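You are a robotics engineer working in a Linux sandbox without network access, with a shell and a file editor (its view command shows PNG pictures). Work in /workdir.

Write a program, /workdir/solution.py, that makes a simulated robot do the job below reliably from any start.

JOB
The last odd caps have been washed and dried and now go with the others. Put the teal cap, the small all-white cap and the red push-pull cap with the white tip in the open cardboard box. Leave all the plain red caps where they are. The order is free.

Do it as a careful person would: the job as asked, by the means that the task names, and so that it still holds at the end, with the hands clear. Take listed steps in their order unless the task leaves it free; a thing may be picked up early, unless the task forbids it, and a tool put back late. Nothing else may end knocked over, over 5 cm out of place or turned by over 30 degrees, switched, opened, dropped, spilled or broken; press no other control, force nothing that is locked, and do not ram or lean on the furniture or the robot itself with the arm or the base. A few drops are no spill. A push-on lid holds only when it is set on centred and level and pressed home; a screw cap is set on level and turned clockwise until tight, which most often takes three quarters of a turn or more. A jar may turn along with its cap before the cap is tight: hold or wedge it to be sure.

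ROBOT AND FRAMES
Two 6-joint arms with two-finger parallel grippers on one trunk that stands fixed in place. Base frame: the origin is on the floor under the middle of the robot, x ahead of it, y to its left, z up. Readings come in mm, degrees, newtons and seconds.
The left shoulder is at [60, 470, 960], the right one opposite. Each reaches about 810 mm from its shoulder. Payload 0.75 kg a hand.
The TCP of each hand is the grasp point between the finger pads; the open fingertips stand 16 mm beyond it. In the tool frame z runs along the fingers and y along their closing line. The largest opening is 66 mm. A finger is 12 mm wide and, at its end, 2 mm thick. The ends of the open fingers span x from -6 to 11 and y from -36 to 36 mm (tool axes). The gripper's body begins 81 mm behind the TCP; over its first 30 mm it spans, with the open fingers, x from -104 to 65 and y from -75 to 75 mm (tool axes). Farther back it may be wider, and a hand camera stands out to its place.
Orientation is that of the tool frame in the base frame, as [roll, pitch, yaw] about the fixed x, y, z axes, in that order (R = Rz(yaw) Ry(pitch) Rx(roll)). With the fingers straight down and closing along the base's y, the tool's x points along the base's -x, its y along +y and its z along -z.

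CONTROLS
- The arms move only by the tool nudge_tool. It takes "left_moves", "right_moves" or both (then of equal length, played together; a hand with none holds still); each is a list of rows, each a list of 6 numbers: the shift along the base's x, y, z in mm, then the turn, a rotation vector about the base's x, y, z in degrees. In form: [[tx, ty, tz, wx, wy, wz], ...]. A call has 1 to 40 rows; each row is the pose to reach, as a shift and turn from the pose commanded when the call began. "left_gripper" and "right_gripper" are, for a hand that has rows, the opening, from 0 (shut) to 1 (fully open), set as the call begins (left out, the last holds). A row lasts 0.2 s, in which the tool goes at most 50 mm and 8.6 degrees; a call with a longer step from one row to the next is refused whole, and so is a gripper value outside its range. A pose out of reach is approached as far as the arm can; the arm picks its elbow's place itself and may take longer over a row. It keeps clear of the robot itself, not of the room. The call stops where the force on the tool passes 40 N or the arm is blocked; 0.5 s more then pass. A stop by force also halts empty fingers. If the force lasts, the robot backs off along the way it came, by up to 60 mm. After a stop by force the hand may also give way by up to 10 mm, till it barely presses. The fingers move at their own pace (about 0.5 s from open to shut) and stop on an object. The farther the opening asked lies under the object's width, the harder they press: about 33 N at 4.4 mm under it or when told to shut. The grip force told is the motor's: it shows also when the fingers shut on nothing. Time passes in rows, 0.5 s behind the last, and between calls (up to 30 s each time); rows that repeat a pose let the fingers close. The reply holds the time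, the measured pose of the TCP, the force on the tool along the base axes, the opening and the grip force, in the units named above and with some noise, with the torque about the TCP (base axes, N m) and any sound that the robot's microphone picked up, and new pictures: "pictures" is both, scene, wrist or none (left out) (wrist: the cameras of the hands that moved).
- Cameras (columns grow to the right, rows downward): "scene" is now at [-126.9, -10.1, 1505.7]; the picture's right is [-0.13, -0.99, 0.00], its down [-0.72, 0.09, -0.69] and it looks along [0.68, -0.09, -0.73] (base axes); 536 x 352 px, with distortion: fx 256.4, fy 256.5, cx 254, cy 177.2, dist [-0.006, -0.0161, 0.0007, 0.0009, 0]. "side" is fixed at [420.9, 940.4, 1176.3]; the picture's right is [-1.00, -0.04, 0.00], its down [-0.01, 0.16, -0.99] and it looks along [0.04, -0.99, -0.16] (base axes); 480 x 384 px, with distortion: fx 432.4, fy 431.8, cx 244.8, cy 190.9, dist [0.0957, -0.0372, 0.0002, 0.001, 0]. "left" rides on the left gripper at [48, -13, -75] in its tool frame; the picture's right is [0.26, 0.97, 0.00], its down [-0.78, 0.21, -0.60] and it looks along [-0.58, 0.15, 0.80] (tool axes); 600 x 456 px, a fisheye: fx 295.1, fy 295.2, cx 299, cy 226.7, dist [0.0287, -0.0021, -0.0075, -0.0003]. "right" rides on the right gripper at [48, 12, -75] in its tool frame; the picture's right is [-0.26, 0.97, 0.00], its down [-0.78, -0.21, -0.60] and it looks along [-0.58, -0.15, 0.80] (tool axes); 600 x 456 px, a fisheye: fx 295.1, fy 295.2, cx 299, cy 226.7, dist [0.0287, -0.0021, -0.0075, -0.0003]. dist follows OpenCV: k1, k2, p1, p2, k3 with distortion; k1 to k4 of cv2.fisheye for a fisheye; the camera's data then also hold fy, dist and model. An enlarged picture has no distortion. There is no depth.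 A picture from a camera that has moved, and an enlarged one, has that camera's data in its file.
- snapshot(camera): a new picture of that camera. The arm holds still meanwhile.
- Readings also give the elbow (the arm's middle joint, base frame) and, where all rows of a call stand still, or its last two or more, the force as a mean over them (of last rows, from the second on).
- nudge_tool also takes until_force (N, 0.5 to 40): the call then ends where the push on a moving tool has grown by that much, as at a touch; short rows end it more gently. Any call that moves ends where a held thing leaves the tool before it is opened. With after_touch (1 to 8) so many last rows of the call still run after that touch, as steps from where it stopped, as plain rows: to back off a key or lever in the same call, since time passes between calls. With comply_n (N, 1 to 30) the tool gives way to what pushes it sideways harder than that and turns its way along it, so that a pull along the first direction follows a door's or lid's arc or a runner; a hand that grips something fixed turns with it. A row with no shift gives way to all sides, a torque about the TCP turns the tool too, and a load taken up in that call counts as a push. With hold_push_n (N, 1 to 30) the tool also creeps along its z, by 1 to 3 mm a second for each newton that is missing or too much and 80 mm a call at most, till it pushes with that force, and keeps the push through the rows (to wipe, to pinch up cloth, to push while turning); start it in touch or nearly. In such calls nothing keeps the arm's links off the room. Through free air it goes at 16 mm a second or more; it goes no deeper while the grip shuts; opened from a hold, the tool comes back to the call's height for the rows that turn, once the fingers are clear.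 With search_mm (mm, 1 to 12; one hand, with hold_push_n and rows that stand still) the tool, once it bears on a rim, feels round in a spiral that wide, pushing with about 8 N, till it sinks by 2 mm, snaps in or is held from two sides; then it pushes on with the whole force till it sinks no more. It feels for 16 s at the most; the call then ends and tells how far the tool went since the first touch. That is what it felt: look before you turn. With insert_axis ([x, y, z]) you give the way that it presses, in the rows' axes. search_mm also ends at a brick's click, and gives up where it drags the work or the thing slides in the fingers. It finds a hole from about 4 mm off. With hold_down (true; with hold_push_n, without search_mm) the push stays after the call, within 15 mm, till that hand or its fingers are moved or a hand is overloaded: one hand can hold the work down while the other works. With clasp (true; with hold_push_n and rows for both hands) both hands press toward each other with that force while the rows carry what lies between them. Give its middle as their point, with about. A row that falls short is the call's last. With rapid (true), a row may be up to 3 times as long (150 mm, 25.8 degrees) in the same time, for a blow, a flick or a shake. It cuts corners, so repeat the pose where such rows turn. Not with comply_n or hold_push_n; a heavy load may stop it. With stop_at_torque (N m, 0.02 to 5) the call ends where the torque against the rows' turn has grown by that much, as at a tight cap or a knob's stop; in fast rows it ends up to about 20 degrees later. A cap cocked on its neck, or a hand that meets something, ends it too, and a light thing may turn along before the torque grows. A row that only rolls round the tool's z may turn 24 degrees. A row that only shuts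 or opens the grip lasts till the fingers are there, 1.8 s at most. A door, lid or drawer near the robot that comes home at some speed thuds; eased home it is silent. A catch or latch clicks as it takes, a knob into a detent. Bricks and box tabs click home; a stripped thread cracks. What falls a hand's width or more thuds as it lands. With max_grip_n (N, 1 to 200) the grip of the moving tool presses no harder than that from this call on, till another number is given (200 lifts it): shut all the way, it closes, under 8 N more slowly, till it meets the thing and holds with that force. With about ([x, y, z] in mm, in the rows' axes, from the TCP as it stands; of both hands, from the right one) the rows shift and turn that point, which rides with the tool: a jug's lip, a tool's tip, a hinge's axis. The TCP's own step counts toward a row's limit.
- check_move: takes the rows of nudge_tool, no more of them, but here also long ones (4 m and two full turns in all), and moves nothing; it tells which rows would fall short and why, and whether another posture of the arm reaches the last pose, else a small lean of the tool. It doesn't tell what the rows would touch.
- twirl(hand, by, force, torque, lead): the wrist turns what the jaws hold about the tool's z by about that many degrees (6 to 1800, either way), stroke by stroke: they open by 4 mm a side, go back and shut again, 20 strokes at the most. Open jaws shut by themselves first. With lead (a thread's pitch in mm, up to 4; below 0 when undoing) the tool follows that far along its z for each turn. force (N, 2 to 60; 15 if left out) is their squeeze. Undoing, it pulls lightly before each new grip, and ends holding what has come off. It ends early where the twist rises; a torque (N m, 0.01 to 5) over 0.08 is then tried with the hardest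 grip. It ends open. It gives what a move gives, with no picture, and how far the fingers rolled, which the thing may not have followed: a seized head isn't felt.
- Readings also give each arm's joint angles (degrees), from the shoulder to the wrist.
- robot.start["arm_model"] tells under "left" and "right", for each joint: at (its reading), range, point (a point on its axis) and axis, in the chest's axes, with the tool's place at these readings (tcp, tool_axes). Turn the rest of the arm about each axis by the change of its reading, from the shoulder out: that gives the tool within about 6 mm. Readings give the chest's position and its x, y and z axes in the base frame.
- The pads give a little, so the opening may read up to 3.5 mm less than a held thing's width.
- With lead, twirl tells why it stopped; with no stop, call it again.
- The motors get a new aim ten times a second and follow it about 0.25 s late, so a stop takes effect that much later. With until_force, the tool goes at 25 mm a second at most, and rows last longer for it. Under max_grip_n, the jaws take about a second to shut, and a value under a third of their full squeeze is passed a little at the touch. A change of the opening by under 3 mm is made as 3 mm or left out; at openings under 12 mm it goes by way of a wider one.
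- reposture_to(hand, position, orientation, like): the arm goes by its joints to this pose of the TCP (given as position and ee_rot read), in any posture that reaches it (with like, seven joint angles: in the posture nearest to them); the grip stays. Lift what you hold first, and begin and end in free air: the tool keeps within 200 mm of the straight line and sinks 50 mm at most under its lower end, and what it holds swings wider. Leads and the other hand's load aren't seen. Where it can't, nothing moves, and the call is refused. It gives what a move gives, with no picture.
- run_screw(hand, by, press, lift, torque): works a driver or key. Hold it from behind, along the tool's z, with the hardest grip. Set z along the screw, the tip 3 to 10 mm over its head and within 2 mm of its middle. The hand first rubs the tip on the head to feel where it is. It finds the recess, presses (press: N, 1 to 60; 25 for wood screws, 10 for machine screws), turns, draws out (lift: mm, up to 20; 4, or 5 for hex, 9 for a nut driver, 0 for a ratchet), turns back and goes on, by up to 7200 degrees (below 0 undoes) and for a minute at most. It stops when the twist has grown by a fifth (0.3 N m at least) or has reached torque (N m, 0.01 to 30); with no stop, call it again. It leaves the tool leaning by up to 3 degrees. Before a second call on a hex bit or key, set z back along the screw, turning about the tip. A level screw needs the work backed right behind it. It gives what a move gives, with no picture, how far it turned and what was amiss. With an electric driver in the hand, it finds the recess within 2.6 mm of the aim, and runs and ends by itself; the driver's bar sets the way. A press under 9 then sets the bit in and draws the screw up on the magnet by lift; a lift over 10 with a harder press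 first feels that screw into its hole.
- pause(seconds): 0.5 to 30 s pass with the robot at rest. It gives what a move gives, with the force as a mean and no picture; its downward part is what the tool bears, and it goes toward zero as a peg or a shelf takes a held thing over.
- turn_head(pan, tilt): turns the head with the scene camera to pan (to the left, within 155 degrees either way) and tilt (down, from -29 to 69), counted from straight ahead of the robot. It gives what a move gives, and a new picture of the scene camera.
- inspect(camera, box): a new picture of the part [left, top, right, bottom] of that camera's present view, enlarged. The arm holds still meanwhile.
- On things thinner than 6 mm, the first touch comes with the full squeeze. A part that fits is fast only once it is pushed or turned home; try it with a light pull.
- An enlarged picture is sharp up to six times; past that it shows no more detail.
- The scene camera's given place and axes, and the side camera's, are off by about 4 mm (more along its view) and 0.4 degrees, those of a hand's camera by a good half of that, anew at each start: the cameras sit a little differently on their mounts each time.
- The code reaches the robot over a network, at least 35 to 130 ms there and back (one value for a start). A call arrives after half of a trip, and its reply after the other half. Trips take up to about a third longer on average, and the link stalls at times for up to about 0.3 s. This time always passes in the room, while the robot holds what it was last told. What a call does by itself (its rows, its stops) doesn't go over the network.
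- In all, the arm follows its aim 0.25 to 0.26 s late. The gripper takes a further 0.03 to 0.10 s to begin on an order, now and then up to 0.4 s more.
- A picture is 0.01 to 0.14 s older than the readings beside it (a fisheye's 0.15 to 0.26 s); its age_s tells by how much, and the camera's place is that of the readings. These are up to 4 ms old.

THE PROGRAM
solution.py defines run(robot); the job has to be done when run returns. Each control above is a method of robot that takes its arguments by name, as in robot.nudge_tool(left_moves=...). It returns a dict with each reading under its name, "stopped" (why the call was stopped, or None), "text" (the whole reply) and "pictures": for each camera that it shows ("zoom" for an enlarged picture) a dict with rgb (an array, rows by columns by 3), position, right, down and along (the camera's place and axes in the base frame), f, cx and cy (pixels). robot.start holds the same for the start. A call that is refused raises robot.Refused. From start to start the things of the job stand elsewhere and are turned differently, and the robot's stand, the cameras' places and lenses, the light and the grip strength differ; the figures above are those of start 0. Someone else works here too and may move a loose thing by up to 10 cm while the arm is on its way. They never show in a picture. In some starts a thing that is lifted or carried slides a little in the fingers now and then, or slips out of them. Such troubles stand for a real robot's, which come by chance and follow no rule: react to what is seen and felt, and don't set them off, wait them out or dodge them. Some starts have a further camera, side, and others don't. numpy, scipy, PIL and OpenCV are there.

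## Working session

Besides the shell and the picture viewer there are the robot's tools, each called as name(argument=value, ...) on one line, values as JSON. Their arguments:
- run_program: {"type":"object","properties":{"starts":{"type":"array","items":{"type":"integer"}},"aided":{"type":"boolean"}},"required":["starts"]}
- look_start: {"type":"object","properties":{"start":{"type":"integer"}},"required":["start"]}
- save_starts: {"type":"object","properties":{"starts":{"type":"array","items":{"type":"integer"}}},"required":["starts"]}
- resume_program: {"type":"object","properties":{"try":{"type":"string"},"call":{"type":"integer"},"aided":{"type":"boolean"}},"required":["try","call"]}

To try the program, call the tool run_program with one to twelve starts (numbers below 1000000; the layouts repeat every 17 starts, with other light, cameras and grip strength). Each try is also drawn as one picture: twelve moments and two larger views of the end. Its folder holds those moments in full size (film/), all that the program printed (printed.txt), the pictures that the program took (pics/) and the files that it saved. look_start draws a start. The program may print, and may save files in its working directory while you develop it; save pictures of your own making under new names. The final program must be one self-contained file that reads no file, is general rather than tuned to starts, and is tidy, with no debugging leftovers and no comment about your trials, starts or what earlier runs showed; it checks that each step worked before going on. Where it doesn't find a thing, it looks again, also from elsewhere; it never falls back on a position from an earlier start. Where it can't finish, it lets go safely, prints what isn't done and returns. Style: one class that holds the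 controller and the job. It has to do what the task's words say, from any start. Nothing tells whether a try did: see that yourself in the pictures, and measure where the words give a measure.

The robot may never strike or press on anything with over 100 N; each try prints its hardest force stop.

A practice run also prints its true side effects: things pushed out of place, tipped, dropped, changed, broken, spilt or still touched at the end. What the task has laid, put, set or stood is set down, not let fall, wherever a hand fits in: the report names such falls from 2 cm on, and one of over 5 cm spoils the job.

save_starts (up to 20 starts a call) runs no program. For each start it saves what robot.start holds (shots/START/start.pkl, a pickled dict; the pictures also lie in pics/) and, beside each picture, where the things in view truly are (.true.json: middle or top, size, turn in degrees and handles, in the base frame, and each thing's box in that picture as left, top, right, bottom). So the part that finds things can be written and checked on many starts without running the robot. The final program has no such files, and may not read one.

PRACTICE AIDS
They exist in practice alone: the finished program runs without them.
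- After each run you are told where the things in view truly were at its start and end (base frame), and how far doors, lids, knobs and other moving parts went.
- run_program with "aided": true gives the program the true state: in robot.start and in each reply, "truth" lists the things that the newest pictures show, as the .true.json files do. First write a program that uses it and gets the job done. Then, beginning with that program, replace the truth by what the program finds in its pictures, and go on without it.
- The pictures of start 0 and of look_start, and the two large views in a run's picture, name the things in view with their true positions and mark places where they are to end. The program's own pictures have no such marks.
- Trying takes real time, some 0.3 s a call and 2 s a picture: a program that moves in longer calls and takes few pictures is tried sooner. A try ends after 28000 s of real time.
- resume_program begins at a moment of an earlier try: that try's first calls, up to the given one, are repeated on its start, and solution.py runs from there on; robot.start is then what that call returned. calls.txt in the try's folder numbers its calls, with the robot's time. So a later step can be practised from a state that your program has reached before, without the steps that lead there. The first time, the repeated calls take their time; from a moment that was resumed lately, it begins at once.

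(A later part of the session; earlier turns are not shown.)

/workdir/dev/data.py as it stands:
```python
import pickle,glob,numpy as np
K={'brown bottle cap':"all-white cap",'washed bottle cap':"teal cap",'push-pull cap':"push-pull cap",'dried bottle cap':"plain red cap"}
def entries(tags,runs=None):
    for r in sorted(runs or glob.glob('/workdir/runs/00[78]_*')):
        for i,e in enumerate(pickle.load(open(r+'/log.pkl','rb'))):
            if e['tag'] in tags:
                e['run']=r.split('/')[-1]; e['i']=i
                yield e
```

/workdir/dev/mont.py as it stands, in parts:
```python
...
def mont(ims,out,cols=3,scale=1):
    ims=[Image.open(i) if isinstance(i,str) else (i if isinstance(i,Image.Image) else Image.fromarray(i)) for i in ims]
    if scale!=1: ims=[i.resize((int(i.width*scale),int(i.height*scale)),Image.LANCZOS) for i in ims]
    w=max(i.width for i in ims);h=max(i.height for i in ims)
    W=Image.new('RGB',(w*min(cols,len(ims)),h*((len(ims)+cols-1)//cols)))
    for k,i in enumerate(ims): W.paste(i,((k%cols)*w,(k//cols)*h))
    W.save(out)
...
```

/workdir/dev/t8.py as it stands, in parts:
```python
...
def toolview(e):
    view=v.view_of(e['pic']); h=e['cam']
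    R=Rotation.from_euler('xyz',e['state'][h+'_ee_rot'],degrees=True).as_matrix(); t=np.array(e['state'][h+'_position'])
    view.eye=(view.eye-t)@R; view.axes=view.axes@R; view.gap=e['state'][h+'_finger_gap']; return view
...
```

View /workdir/pics/a.png

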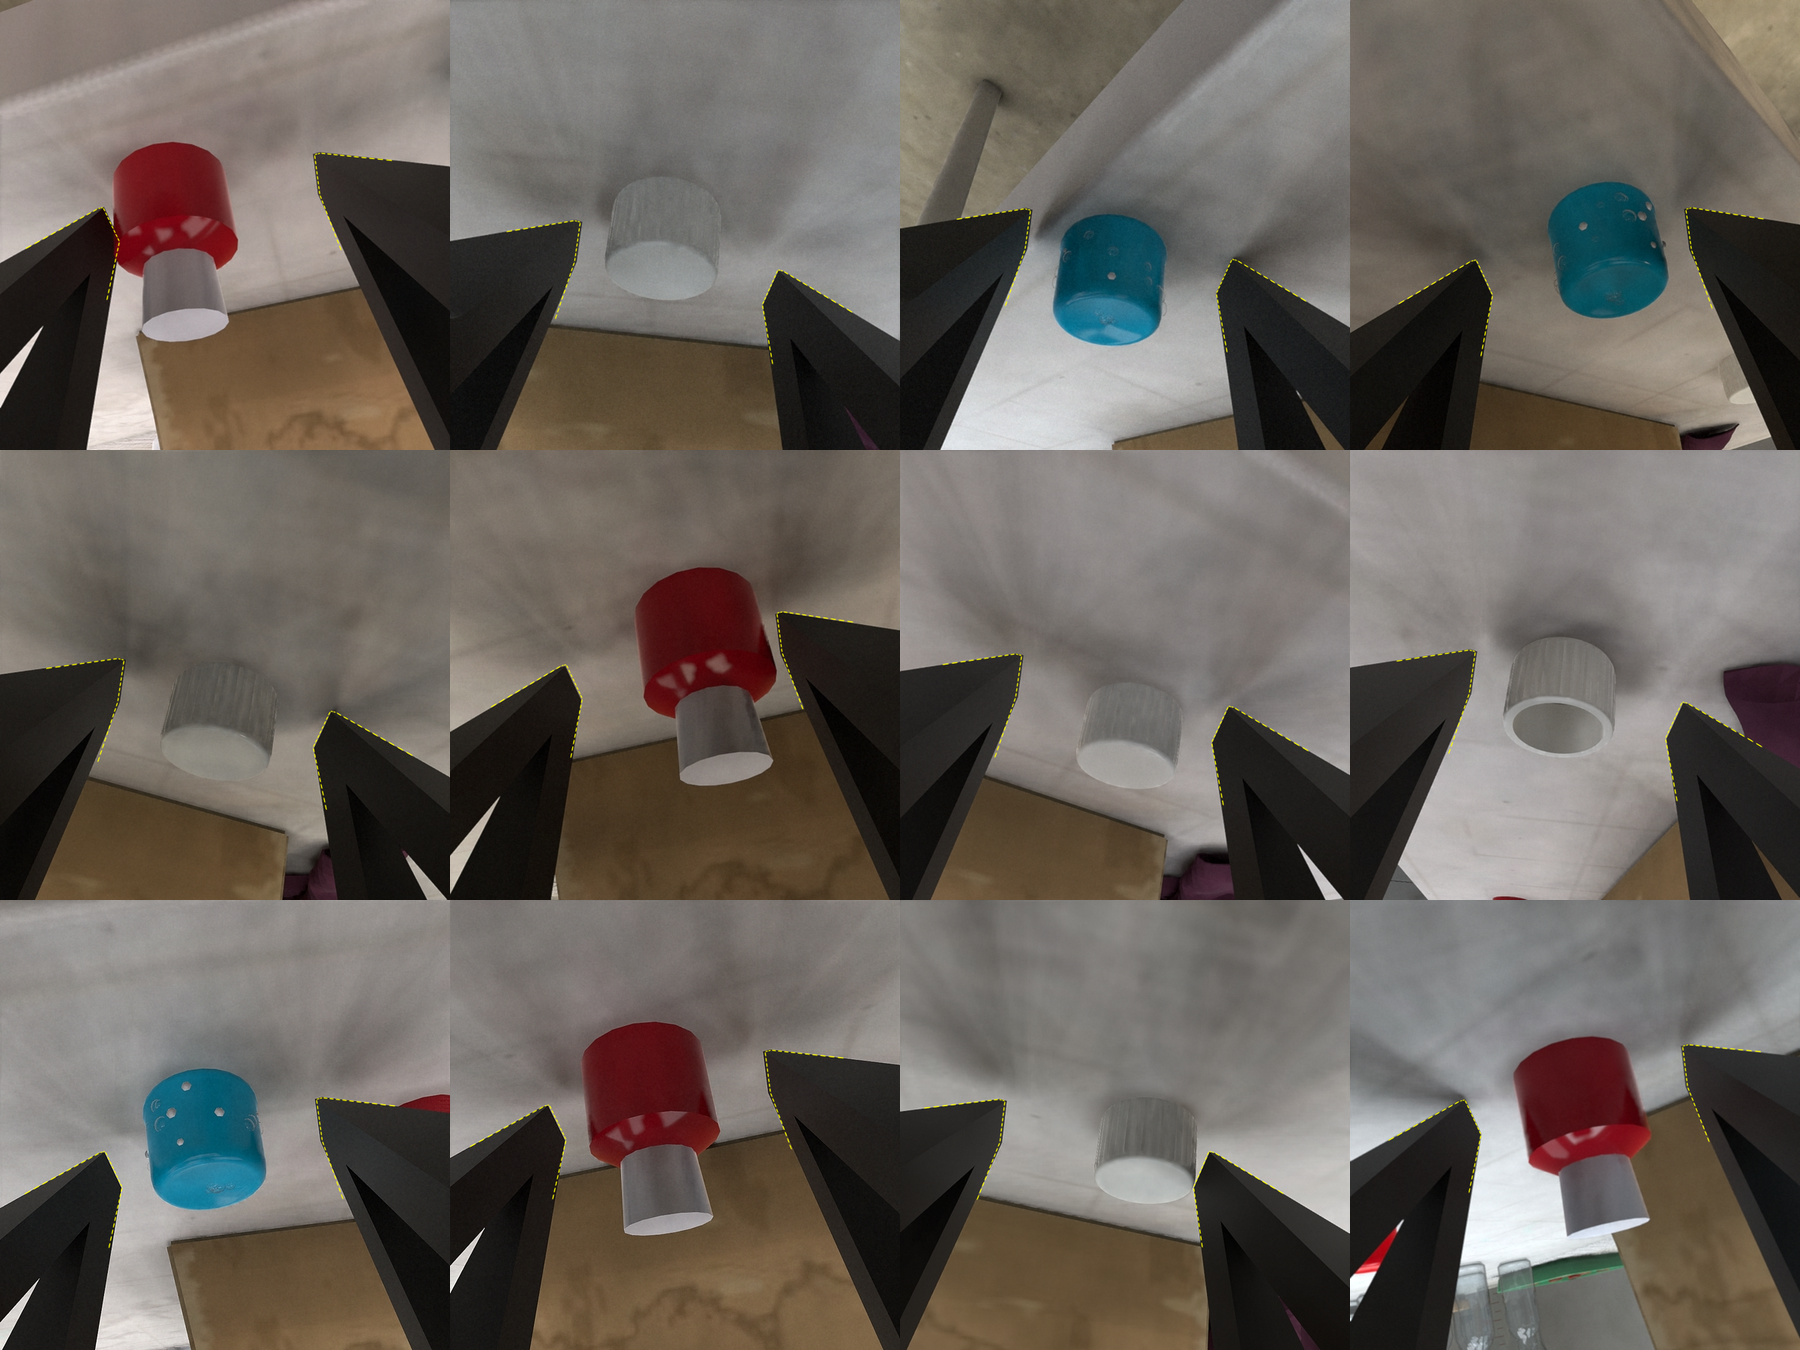

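```bash
mkdir -p /workdir/sol && cd /workdir && cat > sol/main.py <<'EOF'
"""Put the teal cap, the all-white cap and the push-pull cap into the open cardboard box.

The box and the caps are found by fitting their edges to enlarged pictures. A cap is approached along the
fingers while the hand camera measures it against the fingertips. The hand is wider than the mouth of the box,
so it lets go as low as it fits, over a free part of the floor, and then looks in. Units are mm and degrees.
"""
from types import SimpleNamespace

import cv2
import numpy as np
from scipy.spatial.transform import Rotation

UP = np.array([0.0, 0.0, 1.0])
HANDS = {"left": 1, "right": -1}

# A cap is a solid of revolution: rows of (height, radius) from its open end.
WHITE, TEAL, PUSH_PULL, PLAIN = "all-white cap", "teal cap", "push-pull cap", "plain red cap"
WANTED = (WHITE, TEAL, PUSH_PULL)
PROFILES = {
    WHITE: np.array([[0, 12.0], [16.0, 11.7]]),
    TEAL: np.array([[0, 12.6], [18.3, 11.6], [19.4, 10.6]]),
    PLAIN: np.array([[0, 12.6], [18.3, 11.6], [19.4, 10.6]]),
    PUSH_PULL: np.array([[0, 13.8], [20.5, 13.8], [25.2, 8.3], [38.8, 9.0]]),
}
RESTING_AXES = np.array([UP] + [[np.cos(a), np.sin(a), 0] for a in np.radians(np.arange(0, 360, 20))])

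# The box in its own frame, which stands on the table. Corners: near left, near right, far right, far left.
BOX_FOOT = np.array([[-99, 133, 0], [-113, -158, 0], [94, -160, 0], [107, 130, 0]], float)
BOX_RIM = np.array([[-75, 139, 288], [-91, -124, 290], [105, -135, 287], [117, 135, 287]], float)
BOX_HEIGHT = 295.0

# The hand in the tool frame. A finger's y counts from its pad; balls are (x, y, z, radius).
FULL_OPENING = 66.0
PAD_X, TIP_Z, TIP_HALF_WIDTH = 3.0, 16.0, 5.0
FINGER_EDGE = np.array([[12.1, 9.7, -4], [7.9, 1.4, 16], [7.9, 0, 16], [-1.8, 0, 16], [-4.4, 0, -4]])
FINGER_BALLS = np.array([
    [2, 1, 12, 4], [4, 1, 12, 4], [-2, 2, 0, 5], [8, 2, 0, 5], [-6, 6, -15, 7], [12, 6, -15, 7],
    [-10, 11, -32, 10], [16, 11, -32, 10], [-12, 15, -50, 12], [21, 15, -50, 12], [2, 16, -66, 14]], float)
BODY_BALLS = np.array(
    [[x, y, -85, 17] for x in (-18, 18) for y in (-32, 0, 32)]
    + [[x, y, -85, 15] for x in (-10, 10) for y in (-63, 63)]
    + [[52, y, -77, 14] for y in (-12, 12)]
    + [[x, y, z, 21] for x, z in ((-68, -119), (-91, -107)) for y in (-8, 8)]
    + [[0, 0, -120, 32], [-5, 0, -160, 38], [0, 0, -200, 36]], float)

# The arm's joints: shoulder yaw, shoulder pitch, elbow, forearm roll, wrist pitch, wrist roll.
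JOINT_LOW = np.array([-120, -70, 22, -130, 12, -168])
JOINT_HIGH = np.array([120, 78, 160, 130, 122, 168])
JOINT_LAG = np.array([0.1, 0.95, 0.3, 0.0, 0.1, 0.0])
FOREARM_TO_TOOL = np.array([[0.0, 0.0, 1.0], [0.0, 1.0, 0.0], [-1.0, 0.0, 0.0]])
TRUNK_CORNER = np.array([180.0, 835.0])

FAINT_EDGE = 0.01


class CapPacker:
    def __init__(self, robot=None):
        self.random = np.random.default_rng(0)
        self.box = None

    # Pictures

    @staticmethod
    def view_of(picture):
        return SimpleNamespace(
            rgb=picture["rgb"].astype(np.float32), eye=np.array(picture["position"], float), focal=picture["f"],
            axes=np.array([picture["right"], picture["down"], picture["along"]], float),
            centre=np.array([picture["cx"], picture["cy"]]), fields={})

    @staticmethod
    def pixels(view, points):
        local = (points - view.eye) @ view.axes.T
        return local[..., :2] / np.maximum(local[..., 2:], 1.0) * view.focal + view.centre

    @staticmethod
    def sample(image, pixels):
        rows = pixels.reshape(len(pixels), -1, 2).astype(np.float32)
        values = [cv2.remap(image, rows[i:i + 30000], None, cv2.INTER_LINEAR) for i in range(0, len(rows), 30000)]
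        return np.concatenate(values).reshape(pixels.shape[:-1] + image.shape[2:])

    @staticmethod
    def colour_mask(view, kind):
        red, green, blue = cv2.split(cv2.GaussianBlur(view.rgb, (0, 0), 1.5))
        most, least = np.max([red, green, blue], 0), np.min([red, green, blue], 0)
        if kind == WHITE:
            mask = (least > 0.7 * most) & (most > 0.35 * np.percentile(most, 90))
        elif kind == TEAL:
            mask = red < 0.65 * np.minimum(green, blue) - 5
        else:
            mask = np.maximum(green, blue) < 0.55 * red - 5
        return mask.astype(np.float32)

    @staticmethod
    def edge_field(view, blur):
        blur = max(round(blur, 1), 0.8)
        if blur not in view.fields:
            shade = cv2.GaussianBlur(np.log(view.rgb + 25), (0, 0), blur)
            across, down = (cv2.Sobel(shade, -1, x, 1 - x, scale=blur / 8) for x in (1, 0))
            field = np.stack([(down ** 2 - across ** 2).mean(2), (-2 * across * down).mean(2)], -1)
            strength = np.sqrt((across ** 2 + down ** 2).mean(2))[..., None] + 1e-9
            view.fields[blur] = field / (strength * (strength + FAINT_EDGE))
        return view.fields[blur]

    def edge_match(self, view, blur, points, strokes):
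        at = self.pixels(view, points)
        x, y = np.moveaxis(self.pixels(view, points + strokes / 100) - at, -1, 0)
        length = np.hypot(x, y) + 1e-9
        field = self.sample(self.edge_field(view, blur), at)
        return ((field[..., 0] * (x * x - y * y) + field[..., 1] * 2 * x * y) / length).sum(1) / length.sum(1)

    @staticmethod
    def strokes_along(lines, step):
        points, strokes = [], []
        for line in lines:
            for start, end in zip(line, line[1:]):
                count = int(np.linalg.norm(end - start) / step) + 1
                points.append(np.linspace(start, end, 2 * count + 1)[1::2])
                strokes.append(np.tile((end - start) / count, (count, 1)))
        return np.vstack(points), np.vstack(strokes)

    def climb(self, score, start, spread, rounds=8, count=160):
        best, spread = np.array(start, float), np.diag(np.square(spread))
        for _ in range(rounds):
            trials = np.vstack([best, self.random.multivariate_normal(best, spread, count)])
            scores = score(trials)
            elite = trials[np.argsort(-scores)[:count // 10]]
            best, spread = elite[0], 0.15 * spread + (elite - elite[0]).T @ (elite - elite[0]) / len(elite)
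        return best, scores.max()

    # The box in pictures

    def box_match(self, view, blur, poses):
        face = np.array([BOX_RIM[0], BOX_FOOT[0], BOX_FOOT[1], BOX_RIM[1]])
        points, strokes = self.strokes_along([face, BOX_RIM[[0, 1, 2, 3, 0]]], 30)
        turns = Rotation.from_euler("z", -poses[:, 3:], degrees=True).as_matrix()
        return self.edge_match(view, blur, points @ turns + poses[:, None, :3], strokes @ turns)

    def guess_box(self, view):
        red, green, blue = cv2.split(view.rgb)
        brown = np.clip(np.minimum(red - blue, 2 * (green - blue)) / (red + 20), 0, 0.5)
        brown = cv2.GaussianBlur(brown - cv2.GaussianBlur(brown, (0, 0), view.focal / 5), (0, 0), view.focal / 14)
        row, column = np.unravel_index(brown.argmax(), brown.shape)
        x, y, table, yaw = np.mgrid[-20:21:2, -20:21:2, 630:841:30, -30:31:10].reshape(4, -1)
        rays = np.c_[np.c_[column + x, row + y] - view.centre, np.full(len(x), view.focal)] @ view.axes
        middles = view.eye + rays * ((table + BOX_HEIGHT / 2 - view.eye[2]) / rays[:, 2])[:, None]
        poses = np.c_[middles[:, :2], table, yaw]
        return poses[self.box_match(view, 1.8, poses).argmax()]

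    def fit_box(self, view, pose, rise):
        towards = (pose[:3] - view.eye) / (pose[2] - view.eye[2])
        moves = np.array([[1, 0, 0, 0], [0, 1, 0, 0], np.r_[rise * towards, 0], [0, 0, 0, 0.6]])
        scale = view.focal / np.linalg.norm(pose[:3] - view.eye)
        for blur in (5, 2.5, 1.2):
            step, score = self.climb(lambda steps: self.box_match(view, blur * scale, pose + steps @ moves),
                                     np.zeros(4), np.full(4, blur))
            pose = pose + step @ moves
        return pose, score
EOF
cat > dev/t9.py <<'EOF'
import sys,time,os,json; sys.path.insert(0,'/workdir/dev'); sys.path.insert(0,'/workdir/sol')
from data import *; from mont import mont; from main import *
np.set_printoptions(precision=1,suppress=True,linewidth=170)
v=CapPacker()
def draw(view,img,points,strokes,col=(0,255,0),k=1):
    for p,s in zip(points,strokes):
        if np.abs(s).sum()>0:
            a,b=(v.pixels(view,np.array([p-s*.3,p+s*.3]))+.5)*k-.5
            cv2.line(img,tuple(np.round(a*16).astype(int)),tuple(np.round(b*16).astype(int)),col,1,cv2.LINE_AA,4)
def tbox(truth):
    b=[t for t in truth if t['name']=='cardboard box'][0]; return np.r_[b['centre'][:2],720,b['yaw']%360-180]
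if __name__=='__main__':
  for s in range(17):
    d=pickle.load(open(f'/workdir/shots/{s}/start.pkl','rb')); T=tbox(json.load(open(f'/workdir/shots/{s}/pics/000_scene.true.json'))['things'])
    view=v.view_of(d['pictures']['scene']); t=time.time(); g=v.guess_box(view); p,sc=v.fit_box(view,g,3); print(s,g-T,p-T,round(sc,2),round(time.time()-t,1))
  ims=[];E=[]
  for e in entries(['scene','boxzoom']):
    view=v.view_of(e['pic']); T=tbox(e['truth'])
    if e['tag']=='scene':
        if e['i']==0: g,_=v.fit_box(view,v.guess_box(view),3)
        continue
    p,sc=v.fit_box(view,g,2); p2,sc2=v.fit_box(view,g,2); print(e['run'],g-T,p-T,round(sc,2),p2-p); E.append(p-T)
    face = np.array([BOX_RIM[0], BOX_FOOT[0], BOX_FOOT[1], BOX_RIM[1]]); P,S=v.strokes_along([face, BOX_RIM[[0, 1, 2, 3, 0]]], 15); R=Rotation.from_euler('z',p[3],degrees=True)
    img=cv2.resize(e['pic']['rgb'],None,fx=2,fy=2); draw(view,img,R.apply(P)+p[:3],R.apply(S),k=2); ims.append(img[:,100:900])
  print(np.mean(E,0),np.std(E,0))
  mont(ims[:4],'/workdir/pics/a.png',2,1)
EOF
python3 dev/t9.py
```

```text
0 [10.9  4.8  0.   0. ] [12.6  4.9 -7.7  1.1] 0.8 0.4
1 [ 52.8  -2.9 -30.    0. ] [10.1 -3.3 -8.7  0.8] 0.76 0.2
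2 [0.6 5.3 0.  0. ] [-1.2  3.8 -3.9  1. ] 0.72 0.2
3 [ 30.9   2.1 -30.    0. ] [ 19.5   4.5 -17.    0.5] 0.76 0.2
4 [ 49.1   5.7 -30.    0. ] [  9.9   3.7 -15.2   0.7] 0.8 0.2
5 [ 28.1   5.9 -30.    0. ] [  8.1   4.1 -12.9   0.8] 0.8 0.2
6 [ 1.6 -1.9  0.   0. ] [  3.9   3.4 -13.7   0.6] 0.79 0.2
7 [14.   3.5  0.   0. ] [ 12.5   9.9 -12.1   0.9] 0.8 0.2
8 [21.6  5.   0.   0. ] [-3.6  2.9 14.3  1.4] 0.72 0.2
9 [10.6 -8.5  0.   0. ] [15.9 -0.9 -9.5  0.4] 0.76 0.3
10 [ 46.5   6.5 -30.    0. ] [ 0.2  4.4 -6.   1.1] 0.8 0.2
11 [ 97.1  16.1 -60.    0. ] [ 6.1  4.6 -3.7  0.3] 0.78 0.2
12 [15.6 -0.3  0.   0. ] [13.2  4.2 -6.9  0.7] 0.77 0.2
13 [9.1 7.4 0.  0. ] [ 13.7  13.3 -16.3   0.7] 0.67 0.2
14 [ 39.4   0.  -30.    0. ] [  6.7   6.7 -13.5   0.3] 0.77 0.2
15 [ 57.7   7.4 -30.    0. ] [-0.2  4.6 -2.8  0.7] 0.76 0.2
16 [ 52.9   0.4 -30.    0. ] [ 16.2   3.9 -11.1  -0.1] 0.79 0.2
007_start3 [ 19.5   4.5 -16.9   0.4] [ 4.8  2.4 -3.8  1. ] 0.68 [-0.5 -0.5  4.6 -0.5]
007_start9 [15.9 -0.7 -9.2  0.5] [ 7.3 -5.  -0.2  0. ] 0.75 [-0.1  0.   0.1  0. ]
008_start1 [ 8.9 -4.2 -8.   0.4] [-3.7 -7.4  3.3 -0.7] 0.63 [ 0.1  0.  -0.  -0. ]
008_start10 [ 0.2  4.4 -6.   1.1] [-4.4 -0.6 -1.3 -0.7] 0.74 [-0.  0.  0.  0.]
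008_start11 [ 54.1 -11.9 -34.7   0.4] [ 71.5 -18.1 -50.1   0.7] 0.47 [-0.5  0.3  0.4  0. ]
008_start12 [13.6  4.8  0.4  0.8] [-4.2  0.3  7.4  0.1] 0.74 [-0.1 -0.  -0.  -0. ]
008_start14 [  6.6   6.4 -13.7   0.3] [-1.7  3.9  0.7 -0.1] 0.7 [ 2.8 -1.  -7.7 -0.8]
008_start15 [1.  6.9 4.5 0.1] [-8.2  1.8  5.7 -0.1] 0.71 [-0.8 -0.3  4.5 -0.3]
008_start16 [15.   3.6 -9.8 -0.5] [ 1.7  2.3  0.9 -0.3] 0.73 [ 0.1  0.  -0.  -0. ]
008_start2 [-0.3  1.4 -4.8  0.6] [-1.  -3.  -2.5 -0.8] 0.66 [ 0.3 -0.1 -0.3  0. ]
008_start5 [  6.9   4.5 -12.1   0.7] [-4.5  0.7 -1.5  0.4] 0.74 [ 0.  -0.4  0.1 -0.1]
008_start6 [  3.6   0.8 -14.3  -0.2] [ 0.3 -0.7 -9.9 -0.7] 0.73 [-1.5  0.8  1.   0.4]
008_start7 [ 12.5  10.2 -12.2   1. ] [ 1.1  6.5 -1.9  0.3] 0.77 [ 0.6 -0.  -0.5 -0. ]
008_start8 [11.3  5.2 -6.8  1.1] [-4.2  5.8 10.8  2.6] 0.65 [ 2.3 -2.1 -5.1 -2.2]
[ 3.9 -0.8 -3.   0.1] [19.1  6.1 13.9  0.9]
```

View /workdir/pics/a.png

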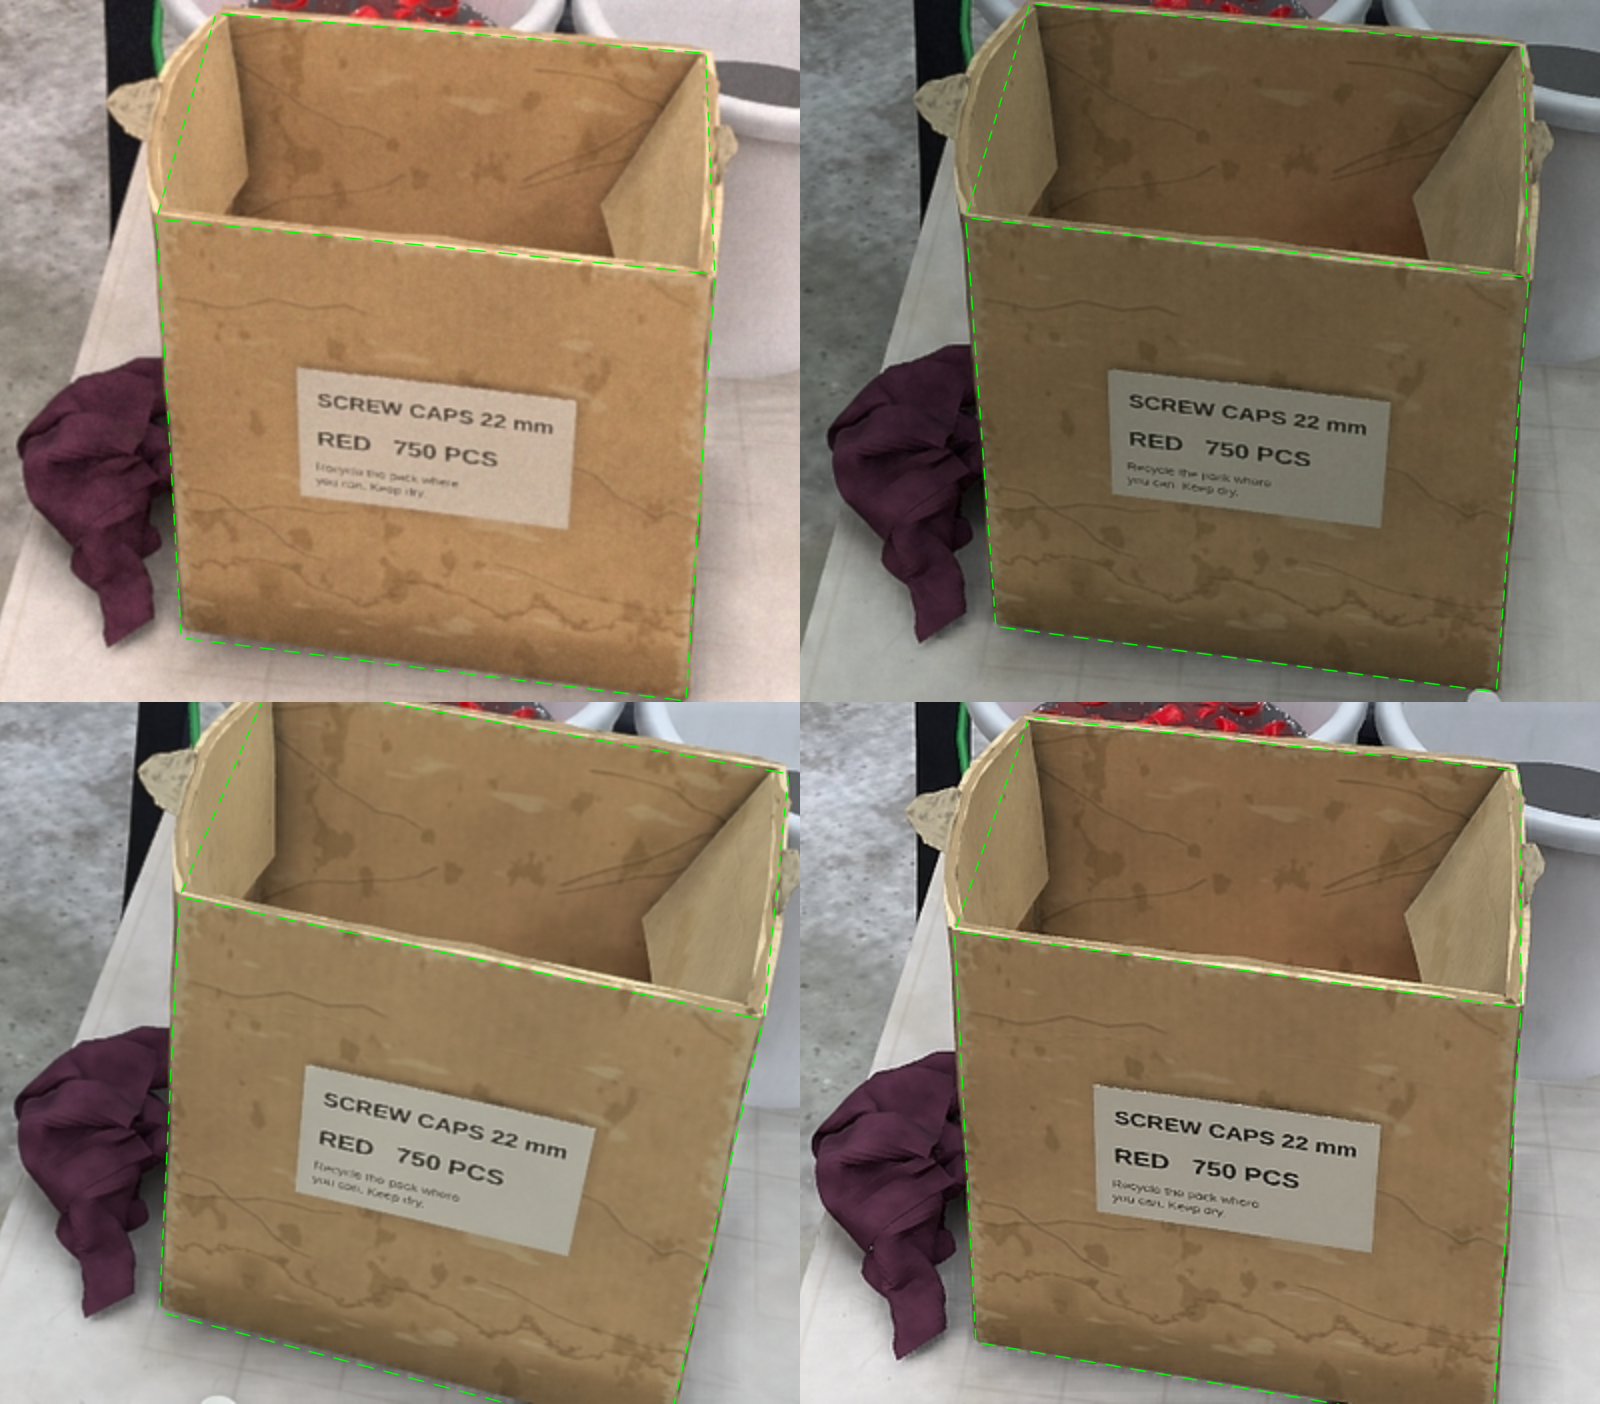

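```bash
cd /workdir && cat > dev/t10.py <<'EOF'
from t9 import *
def brown(view):
    red, green, blue = cv2.split(view.rgb)
    return np.clip(np.minimum(red - blue, 2 * (green - blue)) / (red + 20), 0, 0.5)
ims=[]
for e in entries(['boxzoom']):
    b=brown(v.view_of(e['pic'])); ims.append((b*510).astype(np.uint8))
for e in list(entries(['insidez']))[:42:7]:
    b=brown(v.view_of(e['pic'])); ims.append(cv2.resize((b*510).astype(np.uint8),(351,351),interpolation=cv2.INTER_AREA))
mont(ims,'/workdir/pics/a.png',5,.7)
EOF
cd dev && python3 t10.py
```

```text
(no output)
```

View /workdir/pics/a.png

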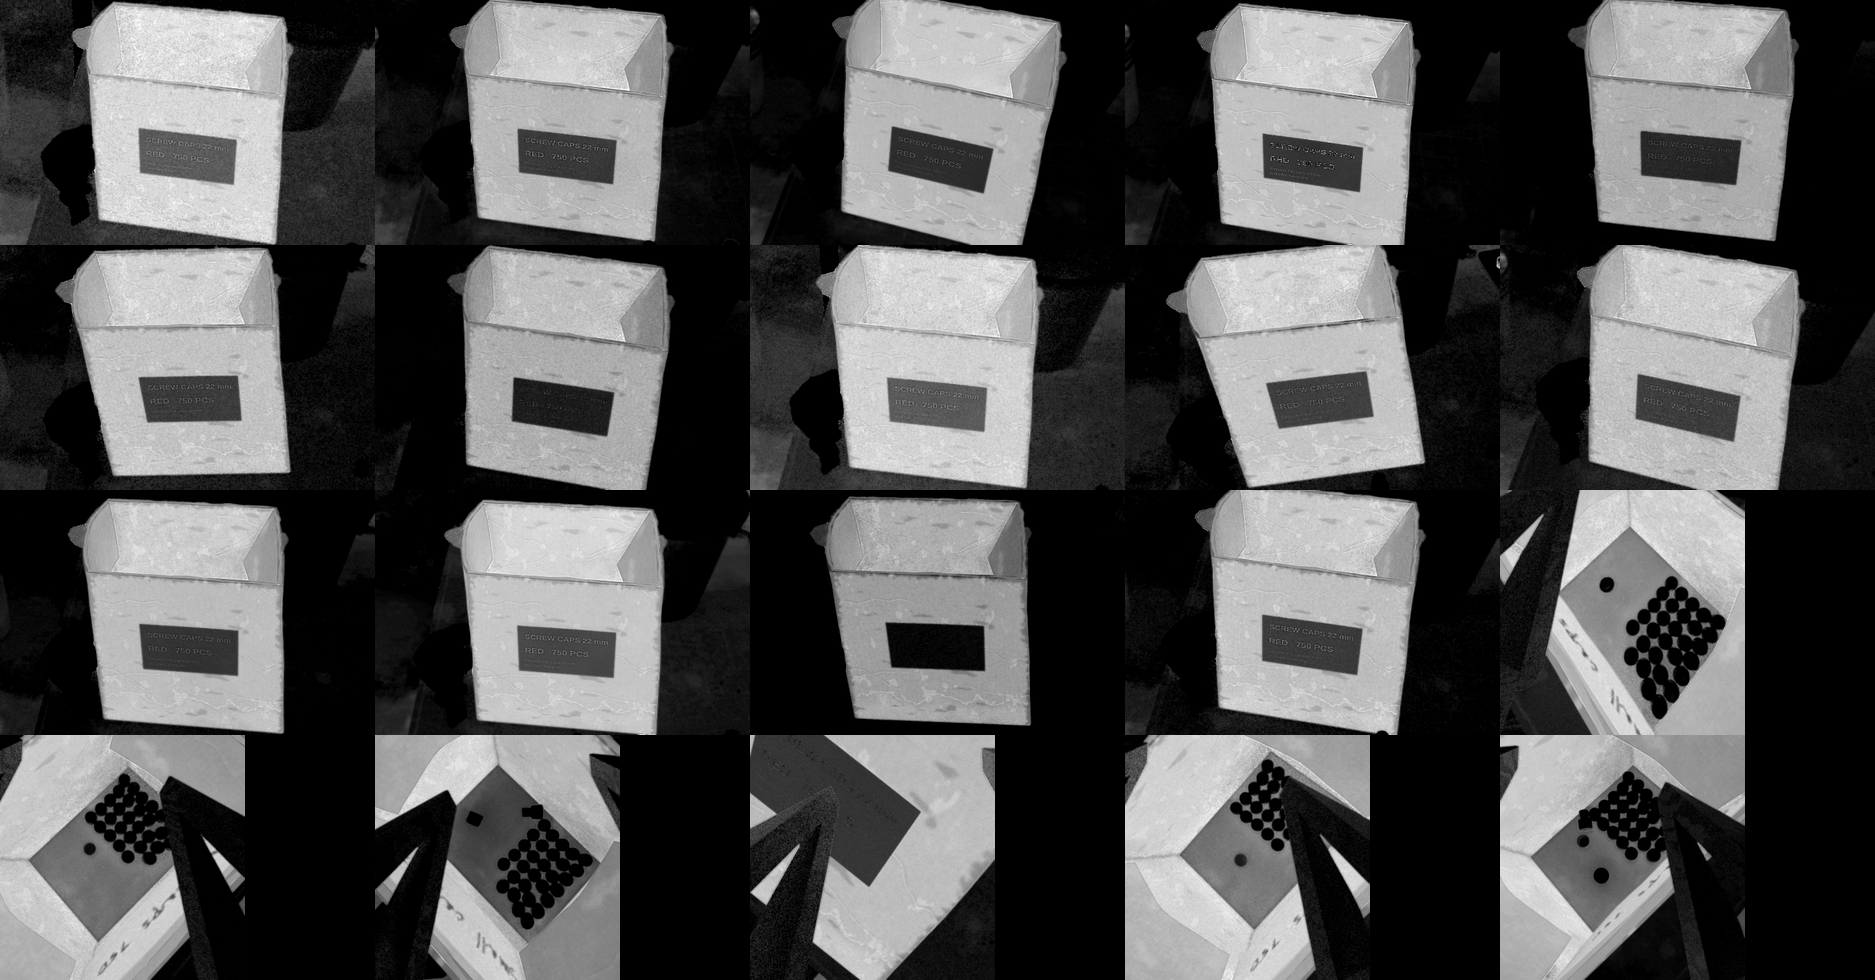

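```bash
cd /workdir && cat > dev/t11.py <<'EOF'
from t9 import *
def brown(view):
    red, green, blue = cv2.split(view.rgb)
    return np.clip(np.minimum(red - blue, 2 * (green - blue)) / (red + 20), 0, 0.5)
def step(view,blur,points,strokes):
    key=('b',round(blur,1))
    if key not in view.fields: view.fields[key]=cv2.GaussianBlur(view.brown,(0,0),key[1])
    at=v.pixels(view,points); t=v.pixels(view,points+strokes/100)-at; L=np.linalg.norm(t,axis=-1); n=t[...,::-1]*[1,-1]/L[...,None]*blur*1.2
    return ((v.sample(view.fields[key],at+n)-v.sample(view.fields[key],at-n))*L).sum(1)/L.sum(1)
def poly(V,n=8):
    a=V; b=np.roll(V,-1,-2); s=((np.arange(n)+.5)/n)[:,None,None,None]
    P=(a+(b-a)*s).transpose(1,0,2,3).reshape(len(V),-1,3); S=((b-a)/n+0*s).transpose(1,0,2,3).reshape(len(V),-1,3); return P,S
if __name__=='__main__':
  es=list(entries(['boxzoom'])); views=[v.view_of(e['pic']) for e in es]; T=np.array([tbox(e['truth']) for e in es])
  for w in views: w.brown=brown(w)
  V=np.array([BOX_FOOT[0],BOX_FOOT[1],BOX_RIM[1],BOX_RIM[2],BOX_RIM[3],[20,155,288],BOX_RIM[0]]); off=np.zeros((len(es),4))
  def sc(w,blur,V,poses):
    P,S=poly(V); R=Rotation.from_euler('z',-poses[:,3:],degrees=True).as_matrix(); return step(w,blur,P@R+poses[:,None,:3],S@R)
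  for it in range(5):
    for i,w in enumerate(views):
        for blur in(4,2,1.2) if it==0 else(1.2,):
            off[i],s=v.climb(lambda q:sc(w,blur,V[None],T[i]+q),off[i],np.array([2,1,2,.5])*blur,12)
    m=off.mean(0); print('mean',m,'std',off.std(0))
    if it==4: break
    off-=m
    for k in range(7):
        def f(Q):
            VV=np.tile(V,(len(Q),1,1)); VV[:,k,:2]+=Q; return sum(sc(w,2.5-.4*it,VV,(t+o)[None]) for w,t,o in zip(views,T,off))
        q,s=v.climb(f,np.zeros(2),[3,3] if k!=5 else [15,3],5,40); V[k,:2]+=q
    print(V.tolist(),s/len(es))
  print(off); print(V)
  ims=[]
  for e,w,t,o in list(zip(es,views,T,off))[4:8]:
    p=t+o; P,S=poly(V[None],16); R=Rotation.from_euler('z',p[3],degrees=True)
    img=cv2.resize(e['pic']['rgb'],None,fx=2,fy=2); draw(w,img,R.apply(P[0])+p[:3],R.apply(S[0]),k=2); ims.append(img[:,100:900])
  mont(ims,'/workdir/pics/a.png',2,.8)
EOF
cd dev && python3 t11.py | grep -v '^\[\[.*\]\] 0'
```

```text
mean [-3.3  1.3  6.8  0.2] std [3.5 2.7 4.  0.9]
mean [-0.7  0.2  0.9  0. ] std [3.7 3.1 3.9 0.6]
mean [-1.3 -0.   1.6 -0.1] std [3.7 3.1 3.9 0.4]
mean [-0.1 -0.   0.4 -0. ] std [3.7 3.1 3.9 0.4]
mean [ 0.1  0.  -0.1  0. ] std [3.7 3.1 4.  0.4]
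[[ 6.9  0.8 -4.1  0.2]
 [ 5.7 -5.9  0.7 -0.1]
 [-1.  -7.   2.6  0.2]
 [-3.1  0.5 -1.6  0.6]
 [ 0.4  1.2  3.  -0.2]
 [ 3.2  0.4  3.7  0.3]
 [-1.1  3.2 -5.2 -0.7]
 [-5.3  1.   4.3 -0.7]
 [ 0.9  1.6  2.3 -0.2]
 [-4.6 -2.1  1.8 -0.4]
 [-2.3 -0.3 -2.5  0.3]
 [-3.   0.1 -7.6 -0.1]
 [ 5.   5.1 -4.8  0.3]
 [-0.5  2.1  5.7  0.5]]
[[ -96.5  134.2    0. ]
 [-111.7 -158.9    0. ]
 [ -74.8 -126.2  290. ]
 [ 112.4 -139.1  287. ]
 [ 124.9  136.6  287. ]
 [  33.1  165.8  288. ]
 [ -82.2  140.4  288. ]]
```

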